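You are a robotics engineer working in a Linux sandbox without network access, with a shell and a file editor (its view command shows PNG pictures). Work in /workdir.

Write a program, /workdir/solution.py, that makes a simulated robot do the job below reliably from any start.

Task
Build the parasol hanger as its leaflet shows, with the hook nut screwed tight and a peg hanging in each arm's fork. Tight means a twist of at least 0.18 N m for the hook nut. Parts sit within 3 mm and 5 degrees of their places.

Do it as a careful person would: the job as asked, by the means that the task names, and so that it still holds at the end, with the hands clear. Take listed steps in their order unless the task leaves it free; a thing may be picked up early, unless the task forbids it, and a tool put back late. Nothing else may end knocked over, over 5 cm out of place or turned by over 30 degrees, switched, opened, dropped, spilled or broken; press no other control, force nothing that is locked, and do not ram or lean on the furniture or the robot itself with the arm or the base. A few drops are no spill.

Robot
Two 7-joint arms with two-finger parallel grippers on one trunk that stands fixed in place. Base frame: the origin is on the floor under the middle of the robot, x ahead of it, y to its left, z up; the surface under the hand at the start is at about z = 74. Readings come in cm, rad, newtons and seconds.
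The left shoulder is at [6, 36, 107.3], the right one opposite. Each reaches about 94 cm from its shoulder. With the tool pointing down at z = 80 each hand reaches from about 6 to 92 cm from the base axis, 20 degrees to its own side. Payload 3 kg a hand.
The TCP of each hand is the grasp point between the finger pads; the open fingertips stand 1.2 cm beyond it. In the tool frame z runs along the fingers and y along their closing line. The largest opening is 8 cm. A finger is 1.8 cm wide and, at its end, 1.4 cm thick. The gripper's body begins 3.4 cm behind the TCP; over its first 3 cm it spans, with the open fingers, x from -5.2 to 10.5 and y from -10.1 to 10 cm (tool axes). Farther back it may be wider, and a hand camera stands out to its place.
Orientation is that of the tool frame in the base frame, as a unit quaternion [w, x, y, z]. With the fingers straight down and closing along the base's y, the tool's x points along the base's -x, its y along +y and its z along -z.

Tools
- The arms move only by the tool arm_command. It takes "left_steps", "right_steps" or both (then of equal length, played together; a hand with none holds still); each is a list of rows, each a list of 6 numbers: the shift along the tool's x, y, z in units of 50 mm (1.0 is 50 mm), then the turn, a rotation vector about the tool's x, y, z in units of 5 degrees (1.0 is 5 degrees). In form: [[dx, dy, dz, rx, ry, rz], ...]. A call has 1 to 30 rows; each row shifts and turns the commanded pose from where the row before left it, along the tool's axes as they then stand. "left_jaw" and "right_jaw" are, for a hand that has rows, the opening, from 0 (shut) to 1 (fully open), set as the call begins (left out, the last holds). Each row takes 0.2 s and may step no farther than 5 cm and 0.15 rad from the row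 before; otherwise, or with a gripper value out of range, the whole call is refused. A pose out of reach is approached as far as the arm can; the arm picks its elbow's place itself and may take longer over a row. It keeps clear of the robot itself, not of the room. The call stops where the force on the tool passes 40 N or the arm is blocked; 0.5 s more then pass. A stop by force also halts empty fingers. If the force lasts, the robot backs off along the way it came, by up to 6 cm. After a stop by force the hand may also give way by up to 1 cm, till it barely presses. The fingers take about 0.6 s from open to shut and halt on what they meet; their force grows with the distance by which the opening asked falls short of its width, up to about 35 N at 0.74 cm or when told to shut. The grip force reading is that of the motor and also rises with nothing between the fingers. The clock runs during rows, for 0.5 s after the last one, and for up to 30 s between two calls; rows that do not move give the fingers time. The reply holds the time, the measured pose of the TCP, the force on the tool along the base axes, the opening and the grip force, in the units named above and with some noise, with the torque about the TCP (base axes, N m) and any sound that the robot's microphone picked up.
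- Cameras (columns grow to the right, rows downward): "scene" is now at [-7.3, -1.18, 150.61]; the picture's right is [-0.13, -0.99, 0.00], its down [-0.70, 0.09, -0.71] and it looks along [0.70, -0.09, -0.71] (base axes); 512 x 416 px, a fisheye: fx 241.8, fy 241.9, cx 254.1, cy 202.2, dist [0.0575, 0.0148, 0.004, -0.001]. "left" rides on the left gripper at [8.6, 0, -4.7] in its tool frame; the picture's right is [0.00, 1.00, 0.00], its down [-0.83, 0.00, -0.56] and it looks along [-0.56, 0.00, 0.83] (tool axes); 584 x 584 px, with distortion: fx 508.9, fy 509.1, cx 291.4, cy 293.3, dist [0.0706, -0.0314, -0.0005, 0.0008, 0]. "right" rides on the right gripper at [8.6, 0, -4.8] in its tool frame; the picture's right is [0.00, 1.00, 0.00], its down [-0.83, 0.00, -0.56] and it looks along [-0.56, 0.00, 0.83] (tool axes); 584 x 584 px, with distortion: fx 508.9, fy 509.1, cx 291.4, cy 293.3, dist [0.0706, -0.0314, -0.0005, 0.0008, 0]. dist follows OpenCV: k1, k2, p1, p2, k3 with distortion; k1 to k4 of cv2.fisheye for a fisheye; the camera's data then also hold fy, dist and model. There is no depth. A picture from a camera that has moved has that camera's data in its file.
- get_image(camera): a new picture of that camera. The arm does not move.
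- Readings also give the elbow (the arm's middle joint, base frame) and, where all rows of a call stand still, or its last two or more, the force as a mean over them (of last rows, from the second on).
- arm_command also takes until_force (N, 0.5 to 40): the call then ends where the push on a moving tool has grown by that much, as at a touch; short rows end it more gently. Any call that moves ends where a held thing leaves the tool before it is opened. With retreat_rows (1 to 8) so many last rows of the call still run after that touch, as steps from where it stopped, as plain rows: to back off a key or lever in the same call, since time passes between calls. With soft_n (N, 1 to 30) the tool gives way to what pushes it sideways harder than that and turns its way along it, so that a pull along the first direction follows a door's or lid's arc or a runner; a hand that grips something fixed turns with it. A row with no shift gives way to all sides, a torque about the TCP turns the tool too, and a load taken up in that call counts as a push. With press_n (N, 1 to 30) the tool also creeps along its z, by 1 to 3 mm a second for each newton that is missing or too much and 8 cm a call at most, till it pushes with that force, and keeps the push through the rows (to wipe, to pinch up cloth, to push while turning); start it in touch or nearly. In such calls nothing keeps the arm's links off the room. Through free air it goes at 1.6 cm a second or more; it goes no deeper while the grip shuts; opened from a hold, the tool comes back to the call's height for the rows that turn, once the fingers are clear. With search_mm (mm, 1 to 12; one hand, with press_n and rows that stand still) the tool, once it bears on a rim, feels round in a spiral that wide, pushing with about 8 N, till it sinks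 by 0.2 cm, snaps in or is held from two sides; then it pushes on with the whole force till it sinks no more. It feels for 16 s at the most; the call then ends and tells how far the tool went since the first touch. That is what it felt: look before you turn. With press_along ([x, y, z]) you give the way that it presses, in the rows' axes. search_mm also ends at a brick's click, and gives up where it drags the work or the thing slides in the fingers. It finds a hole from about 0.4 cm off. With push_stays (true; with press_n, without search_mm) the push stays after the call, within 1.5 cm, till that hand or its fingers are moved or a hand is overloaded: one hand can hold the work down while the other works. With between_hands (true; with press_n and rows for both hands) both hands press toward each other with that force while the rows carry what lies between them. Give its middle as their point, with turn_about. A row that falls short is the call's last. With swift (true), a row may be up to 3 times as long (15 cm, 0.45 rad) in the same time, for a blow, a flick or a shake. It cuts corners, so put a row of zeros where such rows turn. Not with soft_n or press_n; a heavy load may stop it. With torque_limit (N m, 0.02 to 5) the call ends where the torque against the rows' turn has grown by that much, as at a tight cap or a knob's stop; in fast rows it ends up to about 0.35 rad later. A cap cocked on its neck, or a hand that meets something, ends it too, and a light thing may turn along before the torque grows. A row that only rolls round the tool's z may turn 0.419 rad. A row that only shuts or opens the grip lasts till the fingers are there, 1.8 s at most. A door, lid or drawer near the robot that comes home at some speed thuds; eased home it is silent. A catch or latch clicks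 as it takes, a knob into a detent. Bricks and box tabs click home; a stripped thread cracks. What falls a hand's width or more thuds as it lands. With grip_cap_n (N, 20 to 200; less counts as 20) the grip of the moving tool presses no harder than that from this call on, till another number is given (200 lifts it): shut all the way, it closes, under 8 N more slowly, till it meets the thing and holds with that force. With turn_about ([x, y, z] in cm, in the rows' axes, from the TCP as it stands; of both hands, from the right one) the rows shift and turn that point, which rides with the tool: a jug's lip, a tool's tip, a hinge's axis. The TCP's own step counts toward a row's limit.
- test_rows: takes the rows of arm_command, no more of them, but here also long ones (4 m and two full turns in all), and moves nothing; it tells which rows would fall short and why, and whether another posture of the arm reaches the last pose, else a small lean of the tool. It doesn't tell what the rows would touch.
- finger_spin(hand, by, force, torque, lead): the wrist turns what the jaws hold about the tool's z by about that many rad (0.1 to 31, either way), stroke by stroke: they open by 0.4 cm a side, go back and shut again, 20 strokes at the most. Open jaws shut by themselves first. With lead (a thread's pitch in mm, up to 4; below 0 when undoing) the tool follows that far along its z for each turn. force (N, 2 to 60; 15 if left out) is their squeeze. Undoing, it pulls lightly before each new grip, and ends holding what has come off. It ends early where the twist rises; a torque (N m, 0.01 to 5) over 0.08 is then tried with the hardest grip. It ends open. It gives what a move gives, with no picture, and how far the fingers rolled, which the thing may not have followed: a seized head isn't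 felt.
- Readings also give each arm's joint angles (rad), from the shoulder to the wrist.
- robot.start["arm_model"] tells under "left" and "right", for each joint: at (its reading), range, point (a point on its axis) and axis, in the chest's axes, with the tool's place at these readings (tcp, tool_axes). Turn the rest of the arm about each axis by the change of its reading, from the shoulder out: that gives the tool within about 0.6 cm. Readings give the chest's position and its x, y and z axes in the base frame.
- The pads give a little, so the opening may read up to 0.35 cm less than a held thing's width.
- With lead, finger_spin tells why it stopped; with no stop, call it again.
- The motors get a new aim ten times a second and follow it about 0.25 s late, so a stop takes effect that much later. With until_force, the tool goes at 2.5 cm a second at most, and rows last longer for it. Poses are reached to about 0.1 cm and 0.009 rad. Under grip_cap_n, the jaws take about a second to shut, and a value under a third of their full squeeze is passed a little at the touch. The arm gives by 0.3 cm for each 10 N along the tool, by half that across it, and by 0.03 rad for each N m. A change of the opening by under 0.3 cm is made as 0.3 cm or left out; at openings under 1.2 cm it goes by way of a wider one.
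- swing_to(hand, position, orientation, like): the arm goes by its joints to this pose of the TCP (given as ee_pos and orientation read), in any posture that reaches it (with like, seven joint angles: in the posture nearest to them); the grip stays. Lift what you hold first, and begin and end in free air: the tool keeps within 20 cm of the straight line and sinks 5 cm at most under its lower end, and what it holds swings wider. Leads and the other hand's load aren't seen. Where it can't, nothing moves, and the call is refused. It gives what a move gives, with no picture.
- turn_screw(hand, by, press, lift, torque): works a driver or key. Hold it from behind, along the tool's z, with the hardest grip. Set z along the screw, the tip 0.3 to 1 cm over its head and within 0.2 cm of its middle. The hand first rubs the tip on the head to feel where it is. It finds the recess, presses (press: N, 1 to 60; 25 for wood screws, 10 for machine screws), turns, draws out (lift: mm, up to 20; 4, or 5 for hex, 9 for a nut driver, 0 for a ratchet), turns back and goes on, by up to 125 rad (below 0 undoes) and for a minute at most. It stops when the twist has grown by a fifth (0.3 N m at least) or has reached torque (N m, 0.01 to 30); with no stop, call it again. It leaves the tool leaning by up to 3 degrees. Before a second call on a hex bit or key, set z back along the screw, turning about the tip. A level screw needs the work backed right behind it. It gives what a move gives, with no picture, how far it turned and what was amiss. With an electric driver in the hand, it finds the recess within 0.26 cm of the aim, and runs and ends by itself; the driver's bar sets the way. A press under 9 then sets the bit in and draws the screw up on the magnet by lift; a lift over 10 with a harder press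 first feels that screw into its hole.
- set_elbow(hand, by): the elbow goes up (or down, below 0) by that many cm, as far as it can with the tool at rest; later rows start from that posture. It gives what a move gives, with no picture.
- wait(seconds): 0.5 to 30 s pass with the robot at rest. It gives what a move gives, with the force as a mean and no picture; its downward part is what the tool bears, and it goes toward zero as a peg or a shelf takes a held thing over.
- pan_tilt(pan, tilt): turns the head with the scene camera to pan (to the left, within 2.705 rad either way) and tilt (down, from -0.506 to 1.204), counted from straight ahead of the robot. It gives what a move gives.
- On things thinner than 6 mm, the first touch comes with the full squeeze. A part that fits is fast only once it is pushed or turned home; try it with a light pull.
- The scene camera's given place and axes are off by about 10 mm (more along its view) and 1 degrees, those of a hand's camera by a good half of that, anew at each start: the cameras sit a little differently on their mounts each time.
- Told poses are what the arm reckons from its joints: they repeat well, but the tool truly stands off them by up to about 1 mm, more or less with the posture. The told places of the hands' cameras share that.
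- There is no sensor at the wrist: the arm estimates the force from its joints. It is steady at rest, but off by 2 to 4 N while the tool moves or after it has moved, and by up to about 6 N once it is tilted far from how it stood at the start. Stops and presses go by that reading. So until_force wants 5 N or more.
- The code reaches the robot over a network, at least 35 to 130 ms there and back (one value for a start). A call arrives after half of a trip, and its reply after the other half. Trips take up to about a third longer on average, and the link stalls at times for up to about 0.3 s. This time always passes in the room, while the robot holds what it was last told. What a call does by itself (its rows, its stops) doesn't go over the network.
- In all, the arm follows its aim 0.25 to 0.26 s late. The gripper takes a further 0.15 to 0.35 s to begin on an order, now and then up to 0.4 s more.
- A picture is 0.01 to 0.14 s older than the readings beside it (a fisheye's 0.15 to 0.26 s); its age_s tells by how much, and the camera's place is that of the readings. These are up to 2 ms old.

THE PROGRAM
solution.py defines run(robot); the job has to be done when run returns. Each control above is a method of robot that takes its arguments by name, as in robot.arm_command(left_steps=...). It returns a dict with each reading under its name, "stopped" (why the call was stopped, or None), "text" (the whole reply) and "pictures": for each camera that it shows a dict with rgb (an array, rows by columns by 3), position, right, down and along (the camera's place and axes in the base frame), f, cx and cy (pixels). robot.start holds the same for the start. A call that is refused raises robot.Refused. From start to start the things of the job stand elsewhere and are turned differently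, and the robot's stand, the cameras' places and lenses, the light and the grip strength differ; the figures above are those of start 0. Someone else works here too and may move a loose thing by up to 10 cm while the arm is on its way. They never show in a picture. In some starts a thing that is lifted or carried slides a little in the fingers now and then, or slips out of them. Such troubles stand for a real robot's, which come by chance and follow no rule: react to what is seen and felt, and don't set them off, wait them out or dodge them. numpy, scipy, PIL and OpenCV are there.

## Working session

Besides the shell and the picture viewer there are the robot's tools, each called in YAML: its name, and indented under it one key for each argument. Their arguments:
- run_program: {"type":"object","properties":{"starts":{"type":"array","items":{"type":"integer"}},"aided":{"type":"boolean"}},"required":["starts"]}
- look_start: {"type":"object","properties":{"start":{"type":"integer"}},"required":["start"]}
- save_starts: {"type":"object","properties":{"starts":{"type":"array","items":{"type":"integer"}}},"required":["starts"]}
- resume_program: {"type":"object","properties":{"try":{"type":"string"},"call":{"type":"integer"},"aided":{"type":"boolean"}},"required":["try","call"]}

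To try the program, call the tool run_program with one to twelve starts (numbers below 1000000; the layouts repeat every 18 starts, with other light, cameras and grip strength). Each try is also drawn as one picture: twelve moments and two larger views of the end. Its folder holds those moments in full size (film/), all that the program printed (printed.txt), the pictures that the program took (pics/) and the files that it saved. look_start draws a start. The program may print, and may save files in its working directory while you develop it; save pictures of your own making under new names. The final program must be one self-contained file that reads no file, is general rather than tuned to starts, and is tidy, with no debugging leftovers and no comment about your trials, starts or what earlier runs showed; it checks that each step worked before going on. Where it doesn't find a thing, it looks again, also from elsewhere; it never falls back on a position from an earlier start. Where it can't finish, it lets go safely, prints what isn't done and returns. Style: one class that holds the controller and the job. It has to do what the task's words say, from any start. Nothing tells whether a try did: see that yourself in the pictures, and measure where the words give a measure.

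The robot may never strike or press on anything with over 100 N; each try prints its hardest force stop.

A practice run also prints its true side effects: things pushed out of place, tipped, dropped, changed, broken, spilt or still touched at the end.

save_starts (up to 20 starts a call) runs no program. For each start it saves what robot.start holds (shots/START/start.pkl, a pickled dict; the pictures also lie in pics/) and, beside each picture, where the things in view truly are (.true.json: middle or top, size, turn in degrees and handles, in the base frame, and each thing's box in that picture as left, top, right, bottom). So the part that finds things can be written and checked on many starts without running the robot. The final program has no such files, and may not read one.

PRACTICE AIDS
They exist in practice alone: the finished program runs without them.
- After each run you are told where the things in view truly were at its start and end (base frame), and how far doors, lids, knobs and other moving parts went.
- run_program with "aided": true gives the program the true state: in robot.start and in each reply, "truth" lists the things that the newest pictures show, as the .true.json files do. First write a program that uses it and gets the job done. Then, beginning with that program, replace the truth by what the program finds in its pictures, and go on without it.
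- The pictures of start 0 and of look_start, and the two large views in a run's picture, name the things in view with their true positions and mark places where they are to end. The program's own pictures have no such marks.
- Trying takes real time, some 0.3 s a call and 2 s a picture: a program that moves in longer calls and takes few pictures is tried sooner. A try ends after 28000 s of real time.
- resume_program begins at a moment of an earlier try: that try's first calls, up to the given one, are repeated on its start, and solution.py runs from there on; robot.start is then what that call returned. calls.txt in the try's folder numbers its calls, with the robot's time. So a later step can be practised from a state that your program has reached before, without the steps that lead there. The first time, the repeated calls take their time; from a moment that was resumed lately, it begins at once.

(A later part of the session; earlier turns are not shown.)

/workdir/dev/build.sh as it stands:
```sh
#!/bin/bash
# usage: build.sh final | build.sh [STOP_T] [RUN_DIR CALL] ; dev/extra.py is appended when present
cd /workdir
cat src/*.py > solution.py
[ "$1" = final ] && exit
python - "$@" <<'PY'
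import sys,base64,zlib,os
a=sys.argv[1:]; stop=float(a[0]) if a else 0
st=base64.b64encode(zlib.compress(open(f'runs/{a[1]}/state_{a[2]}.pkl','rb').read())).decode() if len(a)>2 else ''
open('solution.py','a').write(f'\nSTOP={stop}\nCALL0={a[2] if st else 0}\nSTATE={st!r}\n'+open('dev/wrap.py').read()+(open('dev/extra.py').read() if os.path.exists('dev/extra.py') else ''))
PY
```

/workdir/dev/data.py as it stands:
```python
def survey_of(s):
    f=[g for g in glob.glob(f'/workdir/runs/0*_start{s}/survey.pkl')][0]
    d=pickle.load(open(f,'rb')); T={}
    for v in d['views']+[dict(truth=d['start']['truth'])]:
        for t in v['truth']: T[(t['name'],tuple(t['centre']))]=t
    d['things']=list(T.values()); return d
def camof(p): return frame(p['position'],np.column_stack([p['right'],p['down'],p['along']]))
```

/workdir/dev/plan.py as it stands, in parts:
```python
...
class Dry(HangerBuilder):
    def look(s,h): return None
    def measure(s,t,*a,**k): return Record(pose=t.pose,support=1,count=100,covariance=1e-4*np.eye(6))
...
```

```bash
cd /workdir; cat src/60_builder.py | sed -n 420,810p
```

```text
        for name in STEPS[:min(STEPS.index(thing.kind.name) + (thing.kind.name == "arm"), 3)]:
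            kind = self.kinds[name]
            ghosts += [apply(pose @ offsets[0], kind.model.skin) for offsets in kind.seats]
            pose = pose @ kind.seats[0][0]
        distance = norm(thing.pose[:2, 3] - pose[:2, 3])
        if not ghosts or distance > 45:
            return False
        gone = [other for other in self.of_kind("peg") if other.kind is thing.kind and norm(other.pose[:2, 3] - pose[:2, 3]) > distance]
        picks = self.picks(thing, thing.kind.grips if thing.pose[2, 2] > 0.8 else carrying_grips(thing, self.table), ghosts, gone)
        return not picks or picks[0].cost > (8 if thing.kind.name == "peg" else 5)

    def placing(self, thing, hand, grip, seats):
        """The costs of the seats for a thing that is held in this way."""
        ways = [backed_off(self.stations(seat, grip)) for seat in seats]
        if thing.kind.name == "nut" and seats[0].key:
            ways = [[turn(Z, -angle, seat.parent.pose[:3, 3]) @ way[0] for angle in (90, 140, 190, 140, 90, 45, 0, -10)] + way
                    for seat, way in zip(seats, ways)]
        costs = [seat.cost + self.setbacks(way[-3]) for seat, way in zip(seats, ways)]
        return costs + way_costs(self.scene([thing]), hand.limb, ways, [grip.opening] * len(ways))

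    def direct_plan(self, picks, seats):
        """The cheapest of the picks that leads to one of the seats with the same hand, with that seat."""
        best, known = Record(cost=np.inf), {}
        for pick in sorted(picks, key=lambda pick: pick.cost)[:60]:
            if pick.cost > best.cost - 0.2 or not seats:
                break
            key = (pick.hand.name, id(pick.grip))
            if key not in known:
                known[key] = self.placing(pick.thing, pick.hand, pick.grip, seats)
            costs = pick.cost + known[key]
            if costs.min() < best.cost:
                best = Record(**{**vars(pick), "cost": costs.min()}, seat=seats[costs.argmin()])
        return best if np.isfinite(best.cost) else None

    def passing_plan(self, picks, seats):
        """A way to bring a thing to one of the seats by passing it from hand to hand."""
        if not picks or not seats:
            return None
        thing, places = picks[0].thing, []
        for hand, grip in product(self.hands, thing.kind.grips):
            if any(pick.hand is not hand for pick in picks):
                costs = self.placing(thing, hand, grip, seats)
                places.append(Record(hand=hand, grip=grip, cost=grip.cost + costs.min(), seat=seats[costs.argmin()]))
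        for pick, place in sorted(product(picks[:40], places), key=lambda pair: pair[0].cost + pair[1].cost):
            if pick.hand is not place.hand and np.isfinite(place.cost):
                place.meeting = self.meeting(pick, place, self.scene([thing]))
                if place.meeting is not None:
                    return Record(**{**vars(pick), "passing": place}, seat=place.seat)
        return None

    def meeting(self, giver, taker, scene):
        """The pose in the air at which one hand can take a part from the other, or None."""
        skin = apply(giver.grip.pose, hand_points(giver.grip.opening))
        if min(hand_room(apply(inv(taker.grip.pose @ shift(z=-back)), skin), taker.grip.opening) for back in (0, 3, 6)) < 0.7:
            return None
        first, second = giver.grip.pose[:3, 2], taker.grip.pose[:3, 2]
        across = unit(second - first) * giver.hand.side
        ahead = unit(first + second + 0.01 * giver.grip.pose[:3, 0])
        level_frame = inv(frame(giver.grip.pose[:3, 3], np.column_stack([np.cross(ahead, across), across, -ahead])))
        poses = [shift(x, y, self.table + z) @ turn(Y, -roll) @ level_frame
                 for x, y, z, roll in product((36, 44, 52), (-10, 0, 10), (14, 22, 30, 38), (0, 30, 60))]
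        costs = np.array([0.1 * pose[2, 3] + self.setbacks(pose @ giver.grip.pose) + self.setbacks(pose @ taker.grip.pose @ shift(z=-7))
                          for pose in poses])
        for side in (giver, taker):
            ways = [[pose @ side.grip.pose @ shift(z=-back) for back in (0, 7, 14)] for pose in poses]
            costs += way_costs(scene, side.hand.limb, ways, [side.grip.opening] * len(ways))
        return poses[costs.argmin()] if np.isfinite(costs.min()) else None

    # ------------------------------------------------------------ handling

    def grasp(self, hand, thing, grip, offset):
        """Measures a thing from an offset before it, goes in and shuts the fingers on it."""
        kind, free = thing.kind, thing is not self.other(hand).held
        self.set_jaws(hand, grip.opening)
        self.travel(hand, offset @ thing.pose @ grip.entry)
        view = self.look(hand)
        result = self.measure(thing, view, kind.spread, kind.twins if free else ())
        if result.support < kind.proof:
            self.lose(thing, "is not where it was")
        planned = thing.pose @ grip.entry
        thing.pose = self.grounded(kind, result.pose, unit(apply(result.pose, kind.model.middle) - view.camera[:3, 3]))
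        goal = thing.pose @ grip.entry
        if not close(planned, goal, 1.5, 10) or tool_room(self.surroundings(hand, thing, HOLDER_BASE), goal, grip.opening) < -0.3:
            raise RuntimeError(f"the {kind.name} needs another grip than was planned")
        self.move(hand, blend(goal, offset @ goal, 0.6))
        self.move(hand, goal, 0.5, until_force=8)
        if close(hand.pose, goal, 0.4, 3):
            self.set_jaws(hand, 0)
            if -0.42 < hand.width - grip.width < 0.32:
                hand.held, hand.grip = thing, Record(**vars(grip))
                return
            self.set_jaws(hand, grip.opening)
        self.move(hand, offset @ goal, 2.5)
        self.lose(thing, "was missed by the fingers")

    def release(self, hand, offset):
        hand.held = None
        self.set_jaws(hand, hand.grip.opening)
        self.move(hand, offset @ hand.aim, 2.5)

    def fetch(self, plan, seats):
        """Lifts a thing as planned and returns the hand that is to take it to one of the seats."""
        self.park(self.other(plan.hand))
        self.grasp(plan.hand, plan.thing, plan.grip, LIFT[-1])
        self.move(plan.hand, LIFT[-1] @ plan.hand.aim, 1.5)
        return self.hand_over(plan.hand, seats) if plan.passing else plan.hand

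    def hand_over(self, hand, seats):
        """Passes the held thing to the other hand, in a grip that suits one of the seats."""
        thing = hand.held
        for _ in range(3):
            plan = self.passing_plan([Record(thing=thing, hand=hand, grip=hand.grip, cost=0)], seats)
            if not plan:
                break
            taker = plan.passing
            self.travel(hand, taker.meeting @ hand.grip.pose)
            self.measure_load(hand, self.look(hand))
            if close(thing.pose, taker.meeting, 1, 6):
                self.grasp(taker.hand, thing, taker.grip, shift(*(-7 * (thing.pose @ taker.grip.pose)[:3, 2])))
                self.release(hand, shift(*(-7 * hand.pose[:3, 2])))
                self.park(hand)
                return taker.hand
        raise RuntimeError(f"the {thing.kind.name} cannot be passed to the other hand")

    def line_up(self, hand, seats):
        """Brings the held part before one of the seats, measures the two there and returns that seat."""
        thing = hand.held
        for _ in range(3):
            costs = self.placing(thing, hand, hand.grip, seats)
            if not np.isfinite(costs.min()):
                break
            seat = seats[costs.argmin()]
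            self.travel(hand, self.stations(seat, hand.grip)[-1])
            view = self.look(hand)
            self.measure_load(hand, view)
            if seat.parent.kind:
                result = self.measure(seat.parent, view, (0.5, 0.5, 0.2, 1.5, 1.5, 3))
                if result.support < seat.parent.kind.proof:
                    self.lose(seat.parent, "is not where it was")
                self.put(seat.parent, result.pose)
                seat.axis = result.pose[:3, 3]
            if close(hand.pose, self.stations(seat, hand.grip)[-1], 0.8, 5):
                return seat
        raise RuntimeError(f"the {thing.kind.name} is held so that it cannot be put in")

    def misplacement(self, thing, seat):
        """How far a part's nose lies off a seat, sideways and upward, and by how many degrees the part is turned."""
        home = seat.parent.pose @ seat.offset
        offset = apply(thing.pose, thing.kind.nose) - apply(home, thing.kind.nose)
        return norm(offset[:2]), offset[2], apart(thing.pose, home)[1]

    def caught(self, hand, seat):
        """Whether a new picture shows the held part's nose inside a seat."""
        view = self.look(hand)
        self.measure_load(hand, view)
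        self.track(seat.parent, view)
        return np.all(np.less(self.misplacement(hand.held, seat), (0.5, seat.way[0][2, 3] + 0.35, 9)))

    def feel(self, hand):
        """Feels for the opening under the held part, and pushes the part into it."""
        self.follow(hand, [hand.aim] * 3, press_n=12, search_mm=4, press_along=(-hand.aim[2, :3]).tolist())
        hand.aim = hand.pose

    def insert(self, hand, seats):
        """Puts the held part into one of the seats; where it snags, draws it back and lines it up anew."""
        thing = hand.held
        for _ in range(4):
            seat = self.line_up(hand, seats)
            _, *way = self.stations(seat, hand.grip)
            for station in way[-2::-1]:
                if not self.move(hand, station, 0.4, until_force=8):
                    break
            caught = self.caught(hand, seat)
            if not caught and thing.kind.name != "peg":
                self.feel(hand)
                caught = self.caught(hand, seat)
            if caught:
                thing.seat = seat
                return self.finish(hand)
            for station in way[1:]:
                self.move(hand, station, 0.5)
        raise RuntimeError(f"the {thing.kind.name} does not go in")

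    def push_home(self, hand):
        """Takes the held part the rest of the way into its seat."""
        thing, seat = hand.held, hand.held.seat
        if thing.kind.name == "peg":
            self.move(hand, self.stations(seat, hand.grip)[1], 0.2, until_force=8)
        self.move(hand, shift(z=-self.misplacement(thing, seat)[1] - thing.kind.push) @ hand.pose, 0.25, until_force=8)
        if thing.kind.name != "peg" and self.misplacement(thing, seat)[1] > 0.3:
            self.feel(hand)

    def tighten(self, hand):
        """Screws the held nut down, half a turn at a stroke, until its twist stops the hand twice running."""
        nut, seat = hand.held, hand.held.seat
        self.move(hand, shift(z=-0.2) @ hand.aim, 0.1, until_force=7)
        hand.held, hand.grip.opening = None, 5.2
        start, axis, stops = hand.aim, nut.pose[:3, 3], 0

        def turned():
            return (heading(start[:3, 1]) - heading(hand.pose[:3, 1]) + 90) % 360 - 90

        def arc(last):
            angles = np.linspace(turned(), last, int(abs(last - turned()) / (2 if stops else 6.1)) + 2)[1:31]
            return [shift(z=-NUT_LEAD * angle / 180) @ turn(Z, -angle, axis) @ start for angle in angles]

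        for _ in range(20):
            begun = turned()
            stops = 0 if self.follow(hand, arc(180), torque_limit=NUT_TWIST) else stops + 1
            reached = turned() - NUT_LAG * (stops > 0)
            seat.offset = seat.offset @ turn(Z, begun - reached)
            nut.pose = seat.parent.pose @ seat.offset
            self.set_jaws(hand, hand.grip.opening)
            if stops == 2:
                return
            if turned() > 170 and not stops:
                reached, axis, hand.aim = 0, seat.axis, hand.pose
                start = shift(*(axis - start[:3, 3])[:2], -NUT_LEAD) @ start
            self.follow(hand, arc(reached))
            self.set_jaws(hand, 0)
            if abs(hand.width - hand.grip.width) > 0.4:
                break
        self.release(hand, LIFT[-1])
        raise RuntimeError("the nut does not come tight")

    def finish(self, hand):
        """Drives the held part, which has entered its seat, home, lets go of it and checks how it sits."""
        thing, seat = hand.held, hand.held.seat
        if thing.kind.name == "nut":
            self.tighten(hand)
        else:
            self.push_home(hand)
        self.release(hand, shift(z=5))
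        view = self.look(hand)
        self.track(seat.parent, view)
        self.confirm(thing, view)
        sideways, upward, angle = self.misplacement(thing, seat)
        seat.home = max(sideways, upward) < (0.3 if thing.kind.name == "peg" else 0.45) and (angle < 5 or thing.kind.name == "nut")
        if thing.kind.name == "nut":
            seat.offset = shift(*seat.offset[:3, 3]) @ turn(Z, heading((inv(seat.parent.pose) @ thing.pose)[:3, 0]))

    def confirm(self, thing, view):
        """Checks that a part which the hand has just left has stayed."""
        result = self.measure(thing, view, (0.3, 0.3, 0.3, 3, 3, 8))
        if not agrees(result, thing):
            self.lose(thing, "did not stay where it was put")
        self.put(thing, self.grounded(thing.kind, result.pose))

    def set_down(self, hand, spots):
        thing, seat = hand.held, self.line_up(hand, spots)
        home = self.stations(seat, hand.grip)[0]
        self.move(hand, shift(z=1.5) @ home, 0.5, until_force=8)
        self.move(hand, shift(z=-0.1) @ home, 0.15, until_force=6)
        self.release(hand, LIFT[-1])
        self.confirm(thing, self.look(hand))

    def put_aside(self, hand):
        """Sets the held thing down on a bare spot: upright if it can, else lying, else just as it is held."""
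        thing, grip = hand.held, hand.grip
        if thing.seat:
            return self.release(hand, shift(z=5))
        self.park(self.other(hand))
        hanging = turn(Y, 180) @ inv(grip.pose)
        choices = [(np.eye(4), 0)] + [(way.pose, 0) for way in thing.kind.rests + thing.kind.fallen]
        for pose, height in choices + [(hanging, max(apply(hanging, thing.kind.model.corners)[:, 2].min() + 1.4, 0))]:
            spots = self.spots(thing, pose, height)
            if spots and np.isfinite(self.placing(thing, hand, grip, spots).min()):
                return self.set_down(hand, spots)
        raise RuntimeError(f"there is no place to put the {thing.kind.name} down")

    # ------------------------------------------------------------ the job

    def restage(self, picks):
        """Moves a thing by one of the picks to a bare spot, upright if it can, and tells whether it did."""
        if not picks:
            return False
        thing, grip = picks[0].thing, picks[0].grip
        for attitude in (np.eye(4), thing.pose, thing.pose @ grip.entry @ inv(grip.pose)):
            spots = self.spots(thing, attitude)
            plan = self.direct_plan(picks, spots) or self.passing_plan(picks, spots)
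            if plan:
                self.set_down(self.fetch(plan, spots), spots)
                return True
        return False

    def make_room(self, things):
        """Moves one of some things to a bare spot, or else a loose neighbour, and tells whether it did."""
        wanted = cKDTree(np.vstack([apply(thing.pose, thing.kind.model.skin) for thing in things]))
        gaps = [(wanted.query(apply(thing.pose, thing.kind.model.skin))[0].min(), thing) for thing in self.loose()
                if thing.kind.name != "post" or things[0] is thing]
        return any(self.restage(self.carrying_picks(thing)) for gap, thing in sorted(gaps, key=lambda pair: pair[0]) if gap < 10)

    def clear_way(self):
        """Moves aside the parts that the growing hanger would trap."""
        waiting = [thing for thing in self.loose() if self.trapped(thing)]
        for _ in range(len(waiting) + 3):
            options = [picks for picks in map(self.carrying_picks, waiting) if picks]
            if options:
                picks = min(options, key=lambda picks: picks[0].cost)
                waiting = [thing for thing in waiting if thing is not picks[0].thing]
                self.restage(picks)
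            elif not waiting or not self.make_room(waiting):
                return

    def add(self, name):
        """Puts in one more part of a kind, or moves it or a neighbour so that this can be done."""
        kind, things = self.kinds[name], self.of_kind(name, False)
        seats = self.seats(kind)
        for seat in seats:
            seat.cost = sum(max(25 - apart(seat.parent.pose @ seat.offset, thing.pose)[0], 0) for thing in things) / 10
        plan = self.direct_plan([pick for thing in things for pick in self.picks(thing, kind.grips)], seats)
        for thing in things:
            if not plan and (thing.pose[2, 2] < 0.8 or name == "post"):
                plan = self.passing_plan(self.carrying_picks(thing), seats)
        if plan:
            self.insert(self.fetch(plan, seats), seats)
        elif not self.make_room(things):
            self.lose(things[0], "cannot be taken where it seems to lie")

    def settle(self, thing):
        """Takes hold again of a part that is in its seat but not home."""
        thing.seat.tries += 1
        plan = self.direct_plan(self.picks(thing, thing.kind.grips), [thing.seat])
        if not plan:
            raise RuntimeError(f"the {thing.kind.name} cannot be taken hold of again")
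        self.park(self.other(plan.hand))
        self.grasp(plan.hand, thing, plan.grip, LIFT[-1])
        self.finish(plan.hand)

    def wanting(self):
        """The kinds of parts that are not all in yet, in the leaflet's order."""
        return [name for name in STEPS if len(self.of_kind(name, True)) < self.kinds[name].count]

    def inspect(self):
        """Looks the finished hanger over and tells whether every part is still in its seat."""
        x, y, _ = self.of_kind("foot")[0].pose[:3, 3]
        self.check_hanger([view for hand in self.hands for dx in (-9, 9)
                           for view in self.look_down(hand, x + dx, y + 9 * hand.side, [0, 90 * hand.side, 180])])
        return not any(thing.lost for thing in self.things)

    def work(self):
        """Does what is most urgent and tells whether the job is done."""
        self.read(self.robot.wait(seconds=0.5))
        wanting, laden = self.wanting(), [hand for hand in self.hands if hand.held]
        proud = [thing for thing in self.things if thing.seat and not thing.seat.home and thing.seat.tries < 2]
        if laden:
            self.put_aside(laden[0])
        elif not self.of_kind("foot"):
            self.take_stock(self.calibrate())
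        elif any(thing.lost for thing in self.things):
            self.take_stock(self.survey())
        elif proud:
            self.settle(proud[0])
        elif not wanting:
            return self.inspect()
        elif not self.of_kind(wanting[0], False):
            self.take_stock(self.survey())
        else:
            if wanting[0] in ("post", "hub"):
                self.clear_way()
            self.add(wanting[0])
        return False

    def attempt(self, action, *arguments):
        try:
            return action(*arguments)
        except (RuntimeError, self.robot.Refused) as mishap:
            print(f"Mishap: {mishap}")
            self.failed.append(self.goal)

    def build(self):
        """Works until the hanger is built or no headway is made, and leaves the hands empty and clear."""
        most, idle = 0, 0
        while idle < PATIENCE and not self.attempt(self.work):
            seated = sum(thing.seat is not None for thing in self.things)
            most, idle = max(most, seated), 0 if seated > most else idle + 1
        for hand in self.hands:
            if hand.held:
                self.attempt(self.put_aside, hand)
            self.attempt(self.park, hand)
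        for name in STEPS:
            home = sum(thing.seat.home and not thing.lost for thing in self.of_kind(name, True))
            if home < self.kinds[name].count:
                print(f"Not done: {home} of {self.kinds[name].count} of the part '{name}' known to be home")


def run(robot):
    HangerBuilder(robot).build()
```

```bash
cd /workdir; cat src/38_kinds.py src/20_parts.py src/00_head.py
```

```text
# ---------------------------------------------------------------- what is known of each kind of thing

LEANS = (0, 12, 24, 36)    # degrees about the closing line; above 0 the camera rises
SKEWS = list(product((0, -15, 15, -30, 30), (0, -8, 8, -15, 15, -22, 22), (0,)))
ASIDES = list(product((0, -15, 15), (0, -8, 8), (-1, 1)))


def level(step, period=360):
    return [turn(Z, angle)[:3, 0] for angle in range(0, period, step)]


def grips(tips, approach, closings, width, leans=LEANS, cost=0.0):
    """Ways to hold a part, as tool poses in its frame; tips is where the fingertips end.

    entry is the pose in which the fingers shut, and pose the one in which they then hold the part.
    """
    result = []
    for closing, lean in product(closings, leans):
        sin, cos = np.sin(np.radians(abs(lean))), np.cos(np.radians(lean))
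        dip = max(0.9 * sin + 1.2 * cos, 1.35 * sin + 0.7 * cos)
        pose = frame(tips, np.column_stack([np.cross(closing, approach), closing, approach])) @ shift(z=-dip) @ turn(Y, lean)
        result.append(Record(pose=pose, entry=pose, width=width, opening=min(width + 1.8, 8), cost=cost + (lean / 20) ** 2))
    return result


def handle(point, closings, width, depth, gap=0.8, short=0.0, cost=0.5):
    """A place to lift a part by: the fingertips go that deep past the point, with that gap on either side.

    In a narrow place the part itself may stop them that much short.
    """
    return Record(point=point, closings=np.vstack([closings, np.negative(closings)]), width=width, depth=depth, gap=gap, short=short,
                  cost=cost)


def carrying_grips(thing, table, skews=SKEWS[:1]):
    """Ways to lift a thing by its handles from above, however it lies.

    A skew is a yaw and a roll (degrees) of the closing line off the handle's own, and a side to
    which the wide open hand stands off. The fingers then turn or slide the thing as they shut,
    which lets the wide hand into tight places.
    """
    up, skin, result = thing.pose[2, :3], thing.kind.model.skin, []
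    for place in thing.kind.handles:
        slopes = np.abs(place.closings @ up)
        for closing, (yaw, roll, side) in product(place.closings[slopes < min(slopes.min() + 0.02, 0.4)], skews):
            line = apply(turn(up, yaw) @ turn(unit(np.cross(up, closing)), roll), closing)
            nearest = place.closings[(place.closings @ line).argmax()]
            mismatch = angle_between(line, nearest)
            least = min(place.width + 2 * place.gap + mismatch / 20, 8)
            opening = 8 if side else least
            depth = min(place.depth, apply(thing.pose, place.point)[2] - table - 0.2 - (least / 2 + 1.4) * abs(line @ up))
            approach = unit(line * (line @ up) - up)
            for grip in grips(place.point + depth * approach, approach, [line], place.width, (0, 12, 24, 36, 48), place.cost + mismatch / 5):
                grip.pose = turn(unit(np.cross(line, nearest)), mismatch, place.point) @ grip.entry
                sweep = [(grip.entry @ shift(y=side * (span - least) / 2), span) for span in np.linspace(least, opening, 1 + 4 * abs(side))]
                grip.entry, grip.opening = sweep[-1]
                if depth > 0.1 and all(hand_room(apply(inv(tool), skin + place.short * approach), span) > 0 for tool, span in sweep):
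                    result.append(grip)
    return result


def make_kinds():
    """For each kind: its model, how it lies, how it is held, and its seats in the parent part.

    A seat's way lists the offsets from it through which the part comes. At the first, the part's
    nose is caught in the parent. At the last, or that far aside where the part would hide its seat,
    the camera measures the part against its parent.
    """
    def kind(name, count, model, rests, lean=2, proof=0.42, fallen=(), twins=(), nose=(0, 0, 0), push=0.1, aside=0, **more):
        return name, Record(name=name, count=count, model=model, colour=model.tint or "pale", proof=proof,
                            rests=[rest(model, *way) for way in rests], fallen=[rest(model, *way) for way in fallen],
                            spread=(1, 1, 0.5, lean, lean, 10), twins=twins, nose=nose, push=push, aside=aside, **more)

    def turned(seat, step):
        return [seat @ turn(Z, angle) for angle in range(0, 360, step)]

    def above(*heights):
        return [shift(z=height) for height in heights]

    upright = np.eye(4)
    post, peg, nut = post_model(), peg_model(), nut_model()
    return dict([
        kind("leaflet", 1, leaflet_model(), []),
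        kind("foot", 1, foot_model(), [(upright, 15, 90, [lathe((8, 0.9))])], 0.3),
        kind("arm", 8, arm_model(), [(turn(X, roll), 6) for roll in (0, 94, -94)], 6, 0.36, [(turn(X, 180), 6)],
             grips=grips((4, 0, 0.95), -Z, [Y], 0.6) + grips((6, 0, 0.95), -Z, [Y], 0.6, cost=1),
             handles=[handle((x, 0, 1.45), [Y], 0.6, 0.5) for x in (2.2, 4.5, 7, 9.3)]
             + [handle((0.3, 0, 1.45), [Y], 1.03, 0.5), handle((12, 0, 1.85), [Y], 1.58, 0.9, cost=3)]
             + [handle((x, 0, 1.02), [Z], 1.96, 1) for x in (2, 5.5, 8.6)],
             twins=[turn(X, 180, (0, 0, 1.02))], parent="hub", way=above(1.1, 2.35, 3.4), push=0.05,
             seats=[[turn(Z, angle) @ shift(1.5, 0, 0.32)] for angle in range(0, 360, 45)]),
        kind("nut", 1, nut, [(turn(X, 99.3) @ turn(Z, -8),), (turn(X, 99.3) @ turn(Z, 188),), (upright, 30, 360, nut.pieces[:1])],
             6, 0.33, grips=grips((0, 0, 5.45), -Z, [Y, -Y], 0.66, [0]),
             handles=[handle((0, 0, 0.85), level(3, 180), 3, 1), handle((0, 0, 6.5), [Y], 0.66, 1.1)]
             + [handle((0, 0, 5.14), [turn(Y, angle)[:3, 0]], 3.8, 1) for angle in range(-45, 46, 15)]
             + [handle((0, y, 1), [Z], 2, 0.35, cost=2) for y in (1, -1)]
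             + [handle((0, 0, 6.68), [Z], 0.75, 0.3, 0.25, 0.5, 5)],
             twins=[turn(Z, 180)], parent="disc", way=above(0.5, 1.5, 4), seats=[turned(shift(z=0.88), 30)]),
        kind("peg", 8, peg, [(upright, 30, 180, peg.pieces[:1])], 3, 0.3, [(turn(X, 90),), (turn(Y, 86),)],
             grips=grips((0, 0, 6.5), -Z, level(30), 1.5, (0, 20, 40, 55)),
             handles=[handle((0, 0, 1.3), [X], 1.48, 1), handle((0, 0, 1.3), [Y], 1.2, 1)],
             twins=[turn(Z, angle) for angle in (45, 90, 135)], parent="arm", nose=(0, 0, 6), push=-0.1, aside=3,
             way=[shift(z=0.65), shift(3, 0, 0.65), shift(3, 0, 7.5)], seats=[turned(shift(12.72, 0, -4.35), 180)]),
        kind("disc", 1, disc_model(), [(upright, 1, 1)], proof=0.5,
             grips=grips((0, 0, 0.25), -Z, level(30), 5.8), handles=[handle((0, 0, 0.44), level(10, 180), 5.8, 0.3)],
             parent="hub", way=above(1.1, 2.35, 5.5), seats=[turned(shift(z=2.4), 45)]),
        kind("hub", 1, hub_model(), [(upright, 15, 90, [lathe((2.8, 2))]), (turn(X, 180), 15, 90, [lathe((2.9, 0))])],
             grips=grips((0, 0, 0.55), -Z, level(45), 5.42), handles=[handle((0, 0, 1.3), level(15, 180), 5.7, 0.7)],
             twins=[turn(Z, 45)] + turned(turn(X, 180, (0, 0, 1.2)), 45)[:2],
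             parent="post", way=above(1.3, 4.8, 7.5), seats=[turned(shift(z=13.8), 90)]),
        kind("post", 1, post, [(upright, 30, 90, post.pieces[:1])], 1, fallen=[(turn(X, 86), 6)],
             grips=grips((0, 0, 13.95), -Z, level(90), 1.4), handles=[handle((0, 0, 7), [X, Y], 1.4, 1)],
             twins=[turn(Z, 45)], parent="foot", way=above(2.9, 4.35, 6), seats=[turned(shift(z=1.15), 90)]),
    ])
# ---------------------------------------------------------------- the parts

def around(piece, count):
    return [apply(turn(Z, 360 * k / count), piece) for k in range(count)]


def foot_model():
    wall = [(s * x, x, z) for s in (1, -1) for x, z in ((1.43, 0.84), (1.43, 4.98), (0.92, 4.98), (0.72, 4.78), (0.72, 0.84))]
    return solid([lathe((8, 0), (7.8, 0.84), (1.5, 1.1), sides=96)] + around(np.array(wall), 4))


def post_model():
    return solid([lathe((1.6, 13.3), (1.6, 13.8)), square((0.55, 0), (0.7, 0.15), (0.7, 13.4)),
                  square((0.7, 13.7), (0.7, 15.95), (0.5, 16.15)), lathe((0.4, 16), (0.4, 18.1), (0.32, 18.2), sides=24)])


def hub_model():
    slant, corner = np.tan(np.pi / 8), 1 / np.cos(np.pi / 8)
    half_tooth = np.array([point for inner, gap, z in ((2.05, 0.32, 0.36), (2.05, 0.32, 2.2), (2.185, 0.455, 2.4))
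                           for point in ((inner, gap, z), (inner, inner * slant, z), (2.71, gap, z), (2.71, 2.71 * slant, z))])
    core = apply(turn(Z, 22.5), lathe((1.43 * corner, 0.36), (1.43 * corner, 2.2), (1.295 * corner, 2.4), sides=8))
    hole = np.vstack(around(np.array([(0.728, 0.728, 2.4)]), 4))
    return solid([lathe((2.94, 0), (2.94, 0.36)), core] + around(half_tooth, 8) + around(half_tooth * (1, -1, 1), 8),
                 [(hole, Z), (hole * (1, 1, 0), -Z)])


def arm_model():
    web = np.vstack([box((0.475, 9.45), (-0.3, 0.3), (0.04,)), box((0.475, 11.28), (-0.3, 0.3), (2,)),
                     box((11.28,), (-0.3, 0.3), (1.52,))])
    tip = np.vstack([box((13.47,), (0.3, 0.79), (1.52, 2)), box((14.17,), (0.54, 0.79), (1.78, 2.26))])
    return solid([web, box((0, 0.575), (-0.517, 0.517), (0.08, 2)), box((11.28, 12.37), (-0.79, 0.79), (1.52, 2))]
                 + mirrored(box((12.27, 13.47), (0.3, 0.79), (1.52, 2)), Y) + mirrored(tip, Y), tint="blue")


def disc_model():
    return solid([lathe((2.9, 0), (2.9, 0.88), sides=64)],
                 [(lathe((0.45, 0.88), sides=24), Z), (lathe((0.45, 0), sides=24), -Z)])


def nut_model():
    hook = [(0, 0, 1.9), (0, 0, 3.16)] + [(-1.58 * np.cos(a), 0, 5.14 + 1.58 * np.sin(a))
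                                          for a in np.radians(np.linspace(-47, 190, 11))]
    return solid([lathe((1.5, 0), (1.5, 1.48), (1.27, 2))] + [rod(a, b, 0.33) for a, b in zip(hook, hook[1:])],
                 [(lathe((0.43, 0), sides=24), -Z)], tint="blue")


def peg_model():
    leg = np.vstack([box((0.05, 0.74), (-0.6, 0.6), (2.2,)), box((0.7, 1.05), (-0.6, 0.6), (4.7,))])
    return solid([lathe((0.77, 6.35), (0.77, 7.4), (0.6, 7.6), sides=24), lathe((0.24, 2.2), (0.24, 6.45), sides=16),
                  box((-0.74, 0.74), (-0.6, 0.6), (0, 2.3))] + mirrored(leg, X), tint="pink")


def leaflet_model():
    return solid([np.vstack([box((0, 19.3), (-21, 21), (0,)), box((14.5,), (-21, 21), (26.5,))])])


"""Builds the parasol hanger: post, hub, eight arms, locking disc, hook nut and eight pegs.

Lengths are in cm and poses are 4 x 4 matrices in the base frame unless said otherwise. Parts are
located by fitting their models to the edges in the hand cameras' pictures, and every move is
checked against a model of what stands on the table.
"""
from itertools import compress, product, takewhile
from types import SimpleNamespace as Record

import cv2
import numpy as np
from scipy.optimize import least_squares
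from scipy.spatial import ConvexHull, cKDTree
from scipy.spatial.transform import Rotation

X, Y, Z = np.eye(3)
inv = np.linalg.inv
norm = np.linalg.norm


# ---------------------------------------------------------------- geometry

def shift(x=0.0, y=0.0, z=0.0):
    pose = np.eye(4)
    pose[:3, 3] = x, y, z
    return pose


def twist(rotvec, about=(0, 0, 0)):
    """The turn by a rotation vector (rad) about a point."""
    pose = np.eye(4)
    pose[:3, :3] = cv2.Rodrigues(np.asarray(rotvec, float))[0]
    pose[:3, 3] = about - pose[:3, :3] @ about
    return pose


def turn(axis, degrees, about=(0, 0, 0)):
    return twist(np.radians(degrees) * np.asarray(axis, float), about)


def frame(origin, axes):
    pose = shift(*origin)
    left, _, right = np.linalg.svd(np.asarray(axes, float))
    pose[:3, :3] = left @ right
    return pose


def apply(pose, points):
    return np.asarray(points, float) @ pose[:3, :3].T + pose[:3, 3]


def unit(vectors):
    return vectors / np.maximum(norm(vectors, axis=-1, keepdims=True), 1e-12)


def rotvec_of(pose):
    return Rotation.from_matrix(pose[:3, :3]).as_rotvec()


def angle_between(a, b):
    return np.degrees(np.arccos(np.clip(unit(a) @ unit(b), -1, 1)))


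def heading(vector):
    return np.degrees(np.arctan2(vector[1], vector[0]))


def blend(a, b, share):
    """The pose that lies that share of the straight way from a to b."""
    pose = a @ twist(share * rotvec_of(inv(a) @ b))
    pose[:3, 3] = a[:3, 3] + share * (b[:3, 3] - a[:3, 3])
    return pose


def apart(a, b):
    """Distance (cm) and angle (degrees) between two poses."""
    return norm(a[:3, 3] - b[:3, 3]), np.degrees(norm(rotvec_of(inv(a) @ b)))


def close(a, b, distance, angle):
    """Whether two poses lie within that distance (cm) and angle (degrees) of each other."""
    return np.all(np.less(apart(a, b), (distance, angle)))
```

```bash
cd /workdir; export OMP_NUM_THREADS=1 OPENBLAS_NUM_THREADS=1; sed -i 's/def look(s,h): return None/def look(s,h): return Record(camera=h.pose@h.mount)/' dev/plan.py; head -5 dev/det.py; dev/build.sh final; (timeout 560 python3 dev/plan.py 0 1 2 3 4 5 6 7 8 > /tmp/p1.txt 2>&1 &) ; timeout 560 python3 dev/plan.py 9 10 11 12 13 14 15 16 17 > /tmp/p2.txt 2>&1; sleep 5; cat /tmp/p1.txt /tmp/p2.txt | cut -c1-330
```

```text
exec(open('dev/util.py').read()); exec(open('dev/data.py').read())
t=time.time(); K=make_kinds(); print(time.time()-t); MO=pickle.load(open('dev/mounts.pkl','rb')); FM=finger_model(8)
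NAMES={'parasol post':'post','parasol hub':'hub','locking disc':'disc','parasol arm':'arm','hanging peg':'peg','hook nut':'nut'}
COUNT=dict(leaflet=1,foot=1,arm=8,nut=1,peg=8,disc=1,hub=1,post=1)
def views_of(s):
0.822620153427124
0  arR1* peR4* huL~8* arL5* diL2* poL0 huL3 arR0 arR0 arL0 arL0 arR0 arR1 arL3 arL4 diL3 nuL>4 peR0 peR1 peR0 peR3 peR3 peR5 peR5 peR13 93s short 0
1  arR2* diL4* nuL>~4* huL~10* poL1 huL3 arL0 arL0 arR0 arR0 arL3 arL4 arR4 arL5 diR3 nuR1* nuL1 peR1 peR0 peR1 peR3 peR6 peR5 peL7 peR1* peL1 110s short 0
2  arL1* arL4* nuR4* diL5* arL10* poL0 huL7 arL0 arL0 arL0 arL0 arR3 arR3 arL>1 arR>7 diL3 nuR>1 peR1 peR0 peR1 peR1 peR3 peR3 peR5 peR4 181s short 0
3  arR5* arL~7* diR~8* arL5* poL0 arL~11* huR6 arL0 arR0 arR0 arL0 arR0 arR2 arR3 arR4 diL3 nuL>4 peR1 peR0 peR1 peR2 peR4 peR4 peR4* peL4 peR6* peL7 137s short 0
0.8265814781188965
9  peR3* arR5* arL6* arR~12* poL0 huL5 arR0 arL0 arL0 arL0 arR0 arL0 arR3 arL3 diL4 nuL>1 peR0 peR1 peR1 peR5 peR4 peR6 peR9 peR7* peL1 87s short 0
10  diL1* arR3* arL5* nuL7* arL8* poL0 huR3 arR0 arL0 arR0 arL0 arR0 arL0 arR3 arR>8* arL1 diR3 nuL>1 peR1 peR0 peR1 peR1 peR2 peR2 peR3 peR2 92s short 0
11  arL3* diR5* arL5* poL0 huR3 arL0 arL0 arR0 arL0 arR0 arL0 arL1 arL2 diL3 nuL>4 peR1 peR0 peR1 peR1 peR2 peR2 peR2 peR1 66s short 0
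12  arL1* arL4* huR5* arR~11* poL0 huR3 arL0 arL0 arL0 arL0 arR0 arL1 arR2 arL3 diL4 nuL>4 peR1 peR0 peR1 peR0 peR3 peR5 peR9 peR2* peR1 77s short 0
13  arL4* arL5* arL6* nuR>~9* diL17* poL1 huL3 arR0 arR0 arL0 arL0 arR2 arR2 arR3 arL4 diL3 nuL1* nuR0 peR1 peR0 peR1 peR1 peR5 peR5 peR6 peR12 122s short 0
14  diR4* arR5* arL6* poL1 huL3 arL0 arL0 arR1 arL1 arR3 arL2 arR3 arL3 diR3 nuL>4 peR1 peR0 peR1 peR1 peR3 peR3 peR6 peR12 59s short 0
```

```bash
cd /workdir; export OMP_NUM_THREADS=1 OPENBLAS_NUM_THREADS=1; head -5 dev/util.py; (nohup python3 dev/plan.py 4 5 6 7 8 15 16 17 > /tmp/p1.txt 2>&1 &) ; sleep 8; ls dev/extra.py; dev/build.sh 4500; python3 -m py_compile solution.py
```

```text
import glob,pickle,sys,time
from itertools import combinations
exec(compile(''.join(open(f).read() for f in sorted(glob.glob('/workdir/src/*.py'))),'/workdir/dev/all.py','exec')); open('/workdir/dev/all.py','w').write(''.join(open(f).read() for f in sorted(glob.glob('/workdir/src/*.py'))))
np.set_printoptions(precision=3,suppress=True,linewidth=170)
def loadview(f,he):
ls: cannot access 'dev/extra.py': No such file or directory
```

run_program:
  starts: [18,19,20,21,22,23,24,27,29,31,34,35]
  aided: true

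```text
start 18: the program ran to its end; ended at 2108 s after 915 calls; force stops 0; side effects: none; picture: runs/020_start18/film.png
truly, at the start (base frame, cm): parasol post middle [81.0, 14.8, 83.1], turned 162.0 degrees; parasol hub middle [91.7, 27.9, 75.2], turned 66.0 degrees; locking disc middle [71.0, 12.8, 74.4], turned -88.0 degrees; parasol arm middle [45.0, -9.4, 75.1], turned 142.0 degrees; hanging peg middle [77.4, -18.0, 78.6], turned -119.0 degrees; parasol arm middle [56.5, 20.6, 75.9], turned 89.0 degrees; hanging peg middle [75.3, -21.7, 78.6], turned -119.0 degrees; parasol arm middle [70.1, 14.5, 76.2], turned -73.0 degrees; hanging peg middle [73.3, -25.4, 78.6], turned -119.0 degrees; parasol arm middle [45.7, 6.3, 75.1], turned -73.0 degrees; hanging peg middle [71.3, -29.1, 78.6], turned -119.0 degrees; parasol arm middle [33.6, -19.1, 75.1], turned -98.0 degrees; hanging peg middle [81.2, -20.2, 78.6], turned -119.0 degrees; parasol arm middle [69.3, -51.9, 75.1], turned -62.0 degrees; hanging peg middle [79.2, -23.8, 78.6], turned -119.0 degrees; parasol arm middle [41.7, -27.9, 75.1], turned 56.0 degrees
truly, at the end (base frame, cm): parasol post middle [66.0, -4.0, 84.3], turned 179.0 degrees; parasol hub middle [66.0, -4.0, 90.2], turned -2.0 degrees; locking disc middle [66.1, -4.0, 91.8], turned -155.0 degrees; parasol arm middle [66.5, 4.6, 90.5], turned 87.0 degrees; hanging peg middle [75.7, -14.3, 88.9], turned -48.0 degrees; parasol arm middle [71.9, -10.3, 90.5], turned -47.0 degrees; hanging peg middle [80.3, -4.7, 88.9], turned 177.0 degrees; parasol arm middle [57.5, -3.5, 90.5], turned 177.0 degrees; hanging peg middle [76.7, 5.7, 88.9], turned -137.0 degrees; parasol arm middle [59.7, -9.8, 90.5],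 turned -138.0 degrees; hanging peg middle [56.6, 6.5, 88.9], turned -48.0 degrees; parasol arm middle [65.6, -12.6, 90.5], turned -93.0 degrees; hanging peg middle [66.7, 10.2, 88.9], turned -92.0 degrees; parasol arm middle [60.3, 2.4, 90.5], turned 132.0 degrees; hanging peg middle [65.2, -18.3, 88.9], turned -93.0 degrees; parasol arm middle [74.6, -4.4, 90.5], turned -3.0 degrees

start 19: the program ran to its end; ended at 2929 s after 1294 calls; force stops 0; side effects: none; picture: runs/020_start19/film.png
truly, at the start (base frame, cm): parasol post middle [73.3, 24.8, 83.1], turned 79.0 degrees; parasol hub middle [81.8, 16.9, 75.2], turned -166.0 degrees; locking disc middle [79.6, 7.3, 74.4], turned -29.0 degrees; parasol arm middle [64.3, 34.8, 75.3], turned -5.0 degrees; hanging peg middle [70.0, -13.4, 78.6], turned -75.0 degrees; parasol arm middle [39.0, 28.3, 75.4], turned 166.0 degrees; hanging peg middle [71.0, -17.5, 78.6], turned -75.0 degrees; parasol arm middle [63.8, 48.2, 75.1], turned 56.0 degrees; hanging peg middle [72.1, -21.6, 78.6], turned -75.0 degrees; parasol arm middle [45.5, 13.6, 75.1], turned 23.0 degrees; hanging peg middle [73.1, -25.6, 78.6], turned -75.0 degrees; parasol arm middle [54.7, -16.8, 75.9], turned -102.0 degrees; hanging peg middle [74.2, -12.3, 78.6], turned -75.0 degrees; parasol arm middle [44.0, 5.9, 75.1], turned -175.0 degrees; hanging peg middle [75.3, -16.4, 78.6], turned -75.0 degrees; parasol arm middle [61.8, -8.3, 75.9], turned 94.0 degrees
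truly, at the end (base frame, cm): parasol post middle [65.9, 10.9, 84.3], turned 90.0 degrees; parasol hub middle [65.8, 10.9, 90.2], turned 177.0 degrees; locking disc middle [65.8, 10.9, 91.8], turned 83.0 degrees; parasol arm middle [72.2, 16.6, 90.7], turned 42.0 degrees; hanging peg middle [56.4, 21.6, 88.8], turned 132.0 degrees; parasol arm middle [57.3, 11.3, 90.4], turned 177.0 degrees; hanging peg middle [71.0, -17.5, 78.6], turned -75.0 degrees; parasol arm middle [65.4, 2.3, 90.4], turned -93.0 degrees; hanging peg middle [51.8, 11.7, 88.7], turned 177.0 degrees; parasol arm middle [60.1, 17.2, 90.5], turned 132.0 degrees; hanging peg middle [73.1, -25.6, 78.6], turned -75.0 degrees; parasol arm middle [74.4, 10.4, 90.6], turned -3.0 degrees; hanging peg middle [65.1, -3.2, 88.7], turned -94.0 degrees; parasol arm middle [66.3, 19.4, 90.6], turned 87.0 degrees; hanging peg middle [75.4, 0.3, 88.9], turned -47.0 degrees; parasol arm middle [59.4, 5.1, 90.4], turned -138.0 degrees

start 20: the simulator could not run this start; take another

start 21: the simulator could not run this start; take another

start 22: the simulator could not run this start; take another

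start 23: the program ran to its end; ended at 1634 s after 659 calls; force stops 0; side effects: none; picture: runs/020_start23/film.png
truly, at the start (base frame, cm): parasol post middle [86.9, 26.3, 83.1], turned -11.0 degrees; parasol hub middle [49.0, 33.0, 75.2], turned 171.0 degrees; locking disc middle [69.6, 16.0, 74.4], turned -137.0 degrees; parasol arm middle [28.9, 11.2, 75.1], turned -134.0 degrees; hanging peg middle [71.4, -24.7, 78.6], turned -94.0 degrees; parasol arm middle [49.5, -2.6, 75.1], turned 84.0 degrees; hanging peg middle [71.2, -28.9, 78.6], turned -94.0 degrees; parasol arm middle [70.6, 9.3, 75.1], turned 2.0 degrees; hanging peg middle [70.9, -33.1, 78.6], turned -94.0 degrees; parasol arm middle [43.7, -7.5, 75.1], turned 81.0 degrees; hanging peg middle [70.6, -37.3, 78.6], turned -94.0 degrees; parasol arm middle [38.9, -37.3, 75.1], turned -137.0 degrees; hanging peg middle [75.8, -25.0, 78.6], turned -94.0 degrees; parasol arm middle [39.5, -20.8, 75.1], turned 24.0 degrees; hanging peg middle [75.6, -29.2, 78.6], turned -94.0 degrees; parasol arm middle [71.8, -5.5, 75.1], turned 90.0 degrees
truly, at the end (base frame, cm): parasol post middle [61.1, -4.0, 84.3], turned 180.0 degrees; parasol hub middle [61.2, -4.0, 90.2], turned 179.0 degrees; locking disc middle [31.6, 6.0, 74.4], turned -139.0 degrees; parasol arm middle [61.4, 4.6, 90.3], turned 89.0 degrees; hanging peg middle [71.4, -24.7, 78.6], turned -94.0 degrees; parasol arm middle [67.1, -10.2, 90.3], turned -46.0 degrees; hanging peg middle [71.2, -28.9, 78.6], turned -94.0 degrees; hanging peg middle [70.9, -33.1, 78.6], turned -94.0 degrees; parasol arm middle [57.0, 4.2, 74.7], turned -165.0 degrees; hanging peg middle [70.6, -37.3, 78.6], turned -94.0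 degrees; parasol arm middle [52.6, -3.7, 90.4], turned 179.0 degrees; parasol arm middle [54.9, -9.9, 90.5], turned -136.0 degrees; parasol arm middle [59.7, -11.8, 75.1], turned 167.0 degrees; parasol arm middle [67.4, 1.9, 90.3], turned 44.0 degrees; hook nut middle [22.7, -13.1, 77.6], turned 44.0 degrees
KeyboardInterrupt

start 24: the simulator could not run this start; take another

start 27: the simulator could not run this start; take another

start 29: the simulator could not run this start; take another

start 31: the simulator could not run this start; take another

start 34: the simulator could not run this start; take another

start 35: the program ran to its end; ended at 2365 s after 1027 calls; force stops 0; side effects: none; picture: runs/020_start35/film.png
truly, at the start (base frame, cm): parasol post middle [63.5, 32.2, 83.1], turned 176.0 degrees; parasol hub middle [79.3, 19.9, 75.2], turned -96.0 degrees; locking disc middle [71.1, 12.6, 74.4], turned -85.0 degrees; parasol arm middle [36.0, 20.8, 75.1], turned 173.0 degrees; hanging peg middle [70.7, -25.1, 78.6], turned -87.0 degrees; parasol arm middle [46.6, -12.5, 75.1], turned 1.0 degrees; hanging peg middle [70.9, -29.3, 78.6], turned -87.0 degrees; parasol arm middle [50.6, -2.1, 75.1], turned 88.0 degrees; hanging peg middle [71.1, -33.5, 78.6], turned -87.0 degrees; parasol arm middle [46.9, 23.7, 75.1], turned -85.0 degrees; hanging peg middle [71.3, -37.7, 78.6], turned -87.0 degrees; parasol arm middle [37.6, -22.1, 75.1], turned 171.0 degrees; hanging peg middle [75.1, -24.9, 78.6], turned -87.0 degrees; parasol arm middle [57.1, -29.6, 75.9], turned -91.0 degrees; hanging peg middle [75.3, -29.1, 78.6], turned -87.0 degrees; parasol arm middle [87.2, -36.1, 75.1], turned -5.0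 degrees
truly, at the end (base frame, cm): parasol post middle [66.0, -4.0, 84.3], turned 0.0 degrees; parasol hub middle [66.1, -4.0, 90.2], turned -1.0 degrees; locking disc middle [66.0, -4.0, 91.8], turned 22.0 degrees; parasol arm middle [57.5, -3.7, 90.5], turned 178.0 degrees; hanging peg middle [76.2, -13.8, 88.9], turned -45.0 degrees; parasol arm middle [59.9, -10.0, 90.5], turned -136.0 degrees; hanging peg middle [76.2, 6.1, 88.8], turned 45.0 degrees; parasol arm middle [72.2, 2.1, 90.5], turned 45.0 degrees; hanging peg middle [56.0, -13.9, 88.9], turned -136.0 degrees; parasol arm middle [65.9, -12.5, 90.5], turned -91.0 degrees; hanging peg middle [51.8, -3.5, 88.9], turned 179.0 degrees; parasol arm middle [74.6, -4.1, 90.5], turned -1.0 degrees; hanging peg middle [65.8, -18.1, 88.9], turned -92.0 degrees; parasol arm middle [66.2, 4.6, 90.5], turned 89.0 degrees; hanging peg middle [66.4, 10.3, 88.8], turned 89.0 degrees; parasol arm middle [72.2, -10.0, 90.5], turned -44.0 degrees
```

```bash
cd /workdir; ls runs | tail -14; cat /tmp/p1.txt | cut -c1-300; cat dev/ms; dev/ms runs/020_start{18,19,23,35} 2>&1 | cut -c1-170 | head -80; for s in 18 19 23 35; do grep END runs/020_start$s/log.txt; cat runs/020_start$s/printed.txt | tail -3; done
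```

```text
018_start9
019_start13
020_start18
020_start19
020_start20
020_start21
020_start22
020_start23
020_start24
020_start27
020_start29
020_start31
020_start34
020_start35
0.9480345249176025
4  arR4* nuR>~6* arR8* arL4* diR5* poL0 huL3 arR0 arL0 arR0 arR3 arR3 arR4 arR4 arR8* arR1d diL3 nuR0 peR1 peR0 peR1 peR1 peR4 peR2 peR4 peR6 131s short 0
5  arR1* nuL3* diL4* arR4* arR5* arR6* arR7* poL0 arR1* huL3 arR0 arR0 arR0 arL0 arR3 arL3 arR>5 arL2* arL1 diR3 nuL0 peR1 peR0 peR1 peR0 peR2 peR1 peR2 peR1 807s short 0
6  peR3* peL2* peR3* arL3* arR5* nuR>4* poL2 huL3 arR0 arR0 arL0 arL0 arL1 arR3 arL3 arL3 diL3 nuL0 peL0 peR0 peR0 peR1 peR1 peR2 peR2 peR7 116s short 0
7  nuL>5* arL5* arL~7* arR~8* arL~14* poL0 arR4* huL3 arR0 arR0 arL0 arR0 arL0 arL1 arR4 arR2* arR0 diL5 nuL0 peR1 peR1 peR1 peR2 peR3 peR3 peR7 peR7 181s short 0
8  arR4* arR4* poL0 huL3 arR0 arL0 arR0 arL0 arR3 arL3 arR3 arR4 diR7 nuL>4 peR1 peR0 peR1 peR1 peR3 peR3 peR3 peR6 78s short 0
15  diR1* arL3* peR4* nuL>8* arL6* arL6* poL0 huL3 arR0 arL0 arR0 arL0 arR3 arL3 arR3 arR3 diL3 nuL0 peR0 peR1 peR1 peR4 peR4 peR4 peR6 peR6 137s short 0
16  arR2* peR4* arR4* arL7* diL6* arL10* poL0 huL3 arL0 arL0 arR0 arR0 arL0 arL0 arL2 arL3 diR3 nuL~23* nuR>1 peL0 peR1 peR0 peR5 peR6 peR6 peR6 peR6* peL1 216s short 0
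17  arR2* nuR4* diL4* arR8* arR9* poL0 huL3 arR0 arR0 arR0 arR0 arL3 arL3 arR4 arL5 diR3 nuL>1 peR1 peR0 peR1 peR1 peR2 peR1 peR1 peR2 127s short 0
#!/bin/bash
# ms RUN... : mishaps with their call numbers
for r in "$@"; do echo "== $r"; awk '/^   #/{n=substr($1,2)+0} /^!!!/{sub("!!! Mishap: the ","");if($0!=last)printf "%d:%s; ", n, $0; last=$0} /^END/{print}' /workdir/runs/$r/log.txt | cut -c1-${W:-900}; done
== runs/020_start18
awk: fatal: cannot open file `/workdir/runs/runs/020_start18/log.txt' for reading: No such file or directory
== runs/020_start19
awk: fatal: cannot open file `/workdir/runs/runs/020_start19/log.txt' for reading: No such file or directory
== runs/020_start23
awk: fatal: cannot open file `/workdir/runs/runs/020_start23/log.txt' for reading: No such file or directory
== runs/020_start35
awk: fatal: cannot open file `/workdir/runs/runs/020_start35/log.txt' for reading: No such file or directory
END real 2906 cpu 440
END real 3829 cpu 763
END real 2394 cpu 473
KeyboardInterrupt
END real 3249 cpu 581
```

```bash
cd /workdir; W=1500 dev/ms 020_start{18,19,23,35}; for s in 20 21 22 24 27 29 31 34; do echo $s $(ls runs/020_start$s); done; cat runs/020_start20/* 2>/dev/null | head -c 600
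```

```text
== 020_start18
73:arm is not where it was; 470:nut needs another grip than was planned; 555:peg slipped out of the right hand; 815:peg slipped out of the left hand; END real 2906 cpu 440
== 020_start19
155:post is not where it was; 195:post needs another grip than was planned; 216:post is not where it was; 1291:!!! Not done: 5 of 8 of the part 'peg' known to be home; END real 3829 cpu 763
== 020_start23
151:!!! Mishap: it found no way there; nothing moved; 304:arm did not stay where it was put; 548:arm cannot be taken where it seems to lie; END real 2394 cpu 473
== 020_start35
645:arm needs another grip than was planned; END real 3249 cpu 581
20 log.txt pics printed.txt solution.py state_0.pkl
21 log.txt pics printed.txt solution.py state_0.pkl
22 log.txt pics printed.txt solution.py state_0.pkl
24 log.txt pics printed.txt solution.py state_0.pkl
27 log.txt pics printed.txt solution.py state_0.pkl
29 log.txt pics printed.txt solution.py state_0.pkl
31 log.txt pics printed.txt solution.py state_0.pkl
34 log.txt pics printed.txt solution.py state_0.pkl
CHECKPOINT 0
   #1 1.8 wait l   [59.14, 13.9, 100.53] F [0.2, -0.1, 0.0] Tz 0.0 w 7.99   
> calibrate
> survey
   #2 2.5 arm_c l 1 {'left_jaw': 1.0} [59.14, 13.9, 100.53] F [0.0, -0.1, 0.0] Tz 0.0 w 7.99   
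   #3 3.3 arm_c r 1 {'right_jaw': 1.0} [48.55, -24.69, 103.98] F [0.0, 0.0, -0.3] Tz 0.0 w 7.99   
   #4 5.5 swing r   [27.96, -50.01, 115.97] F [0.4, -0.4, 0.1] Tz -0.18 w 7.99   dq 0.00
   #5 7.7 swing l   [48.5, 38.96, 117.27] F [0.6, 0.6, 0.2] Tz 0.09 w 7.99   dq 0.11
   #6 8.8 wait l   [48.46, 38.95, 117.35] F [0.2, 0.2, -0.7] Tz -0.05 w 7.99   
   #7 pic left
   #8 14.0 swing l   [75.
```

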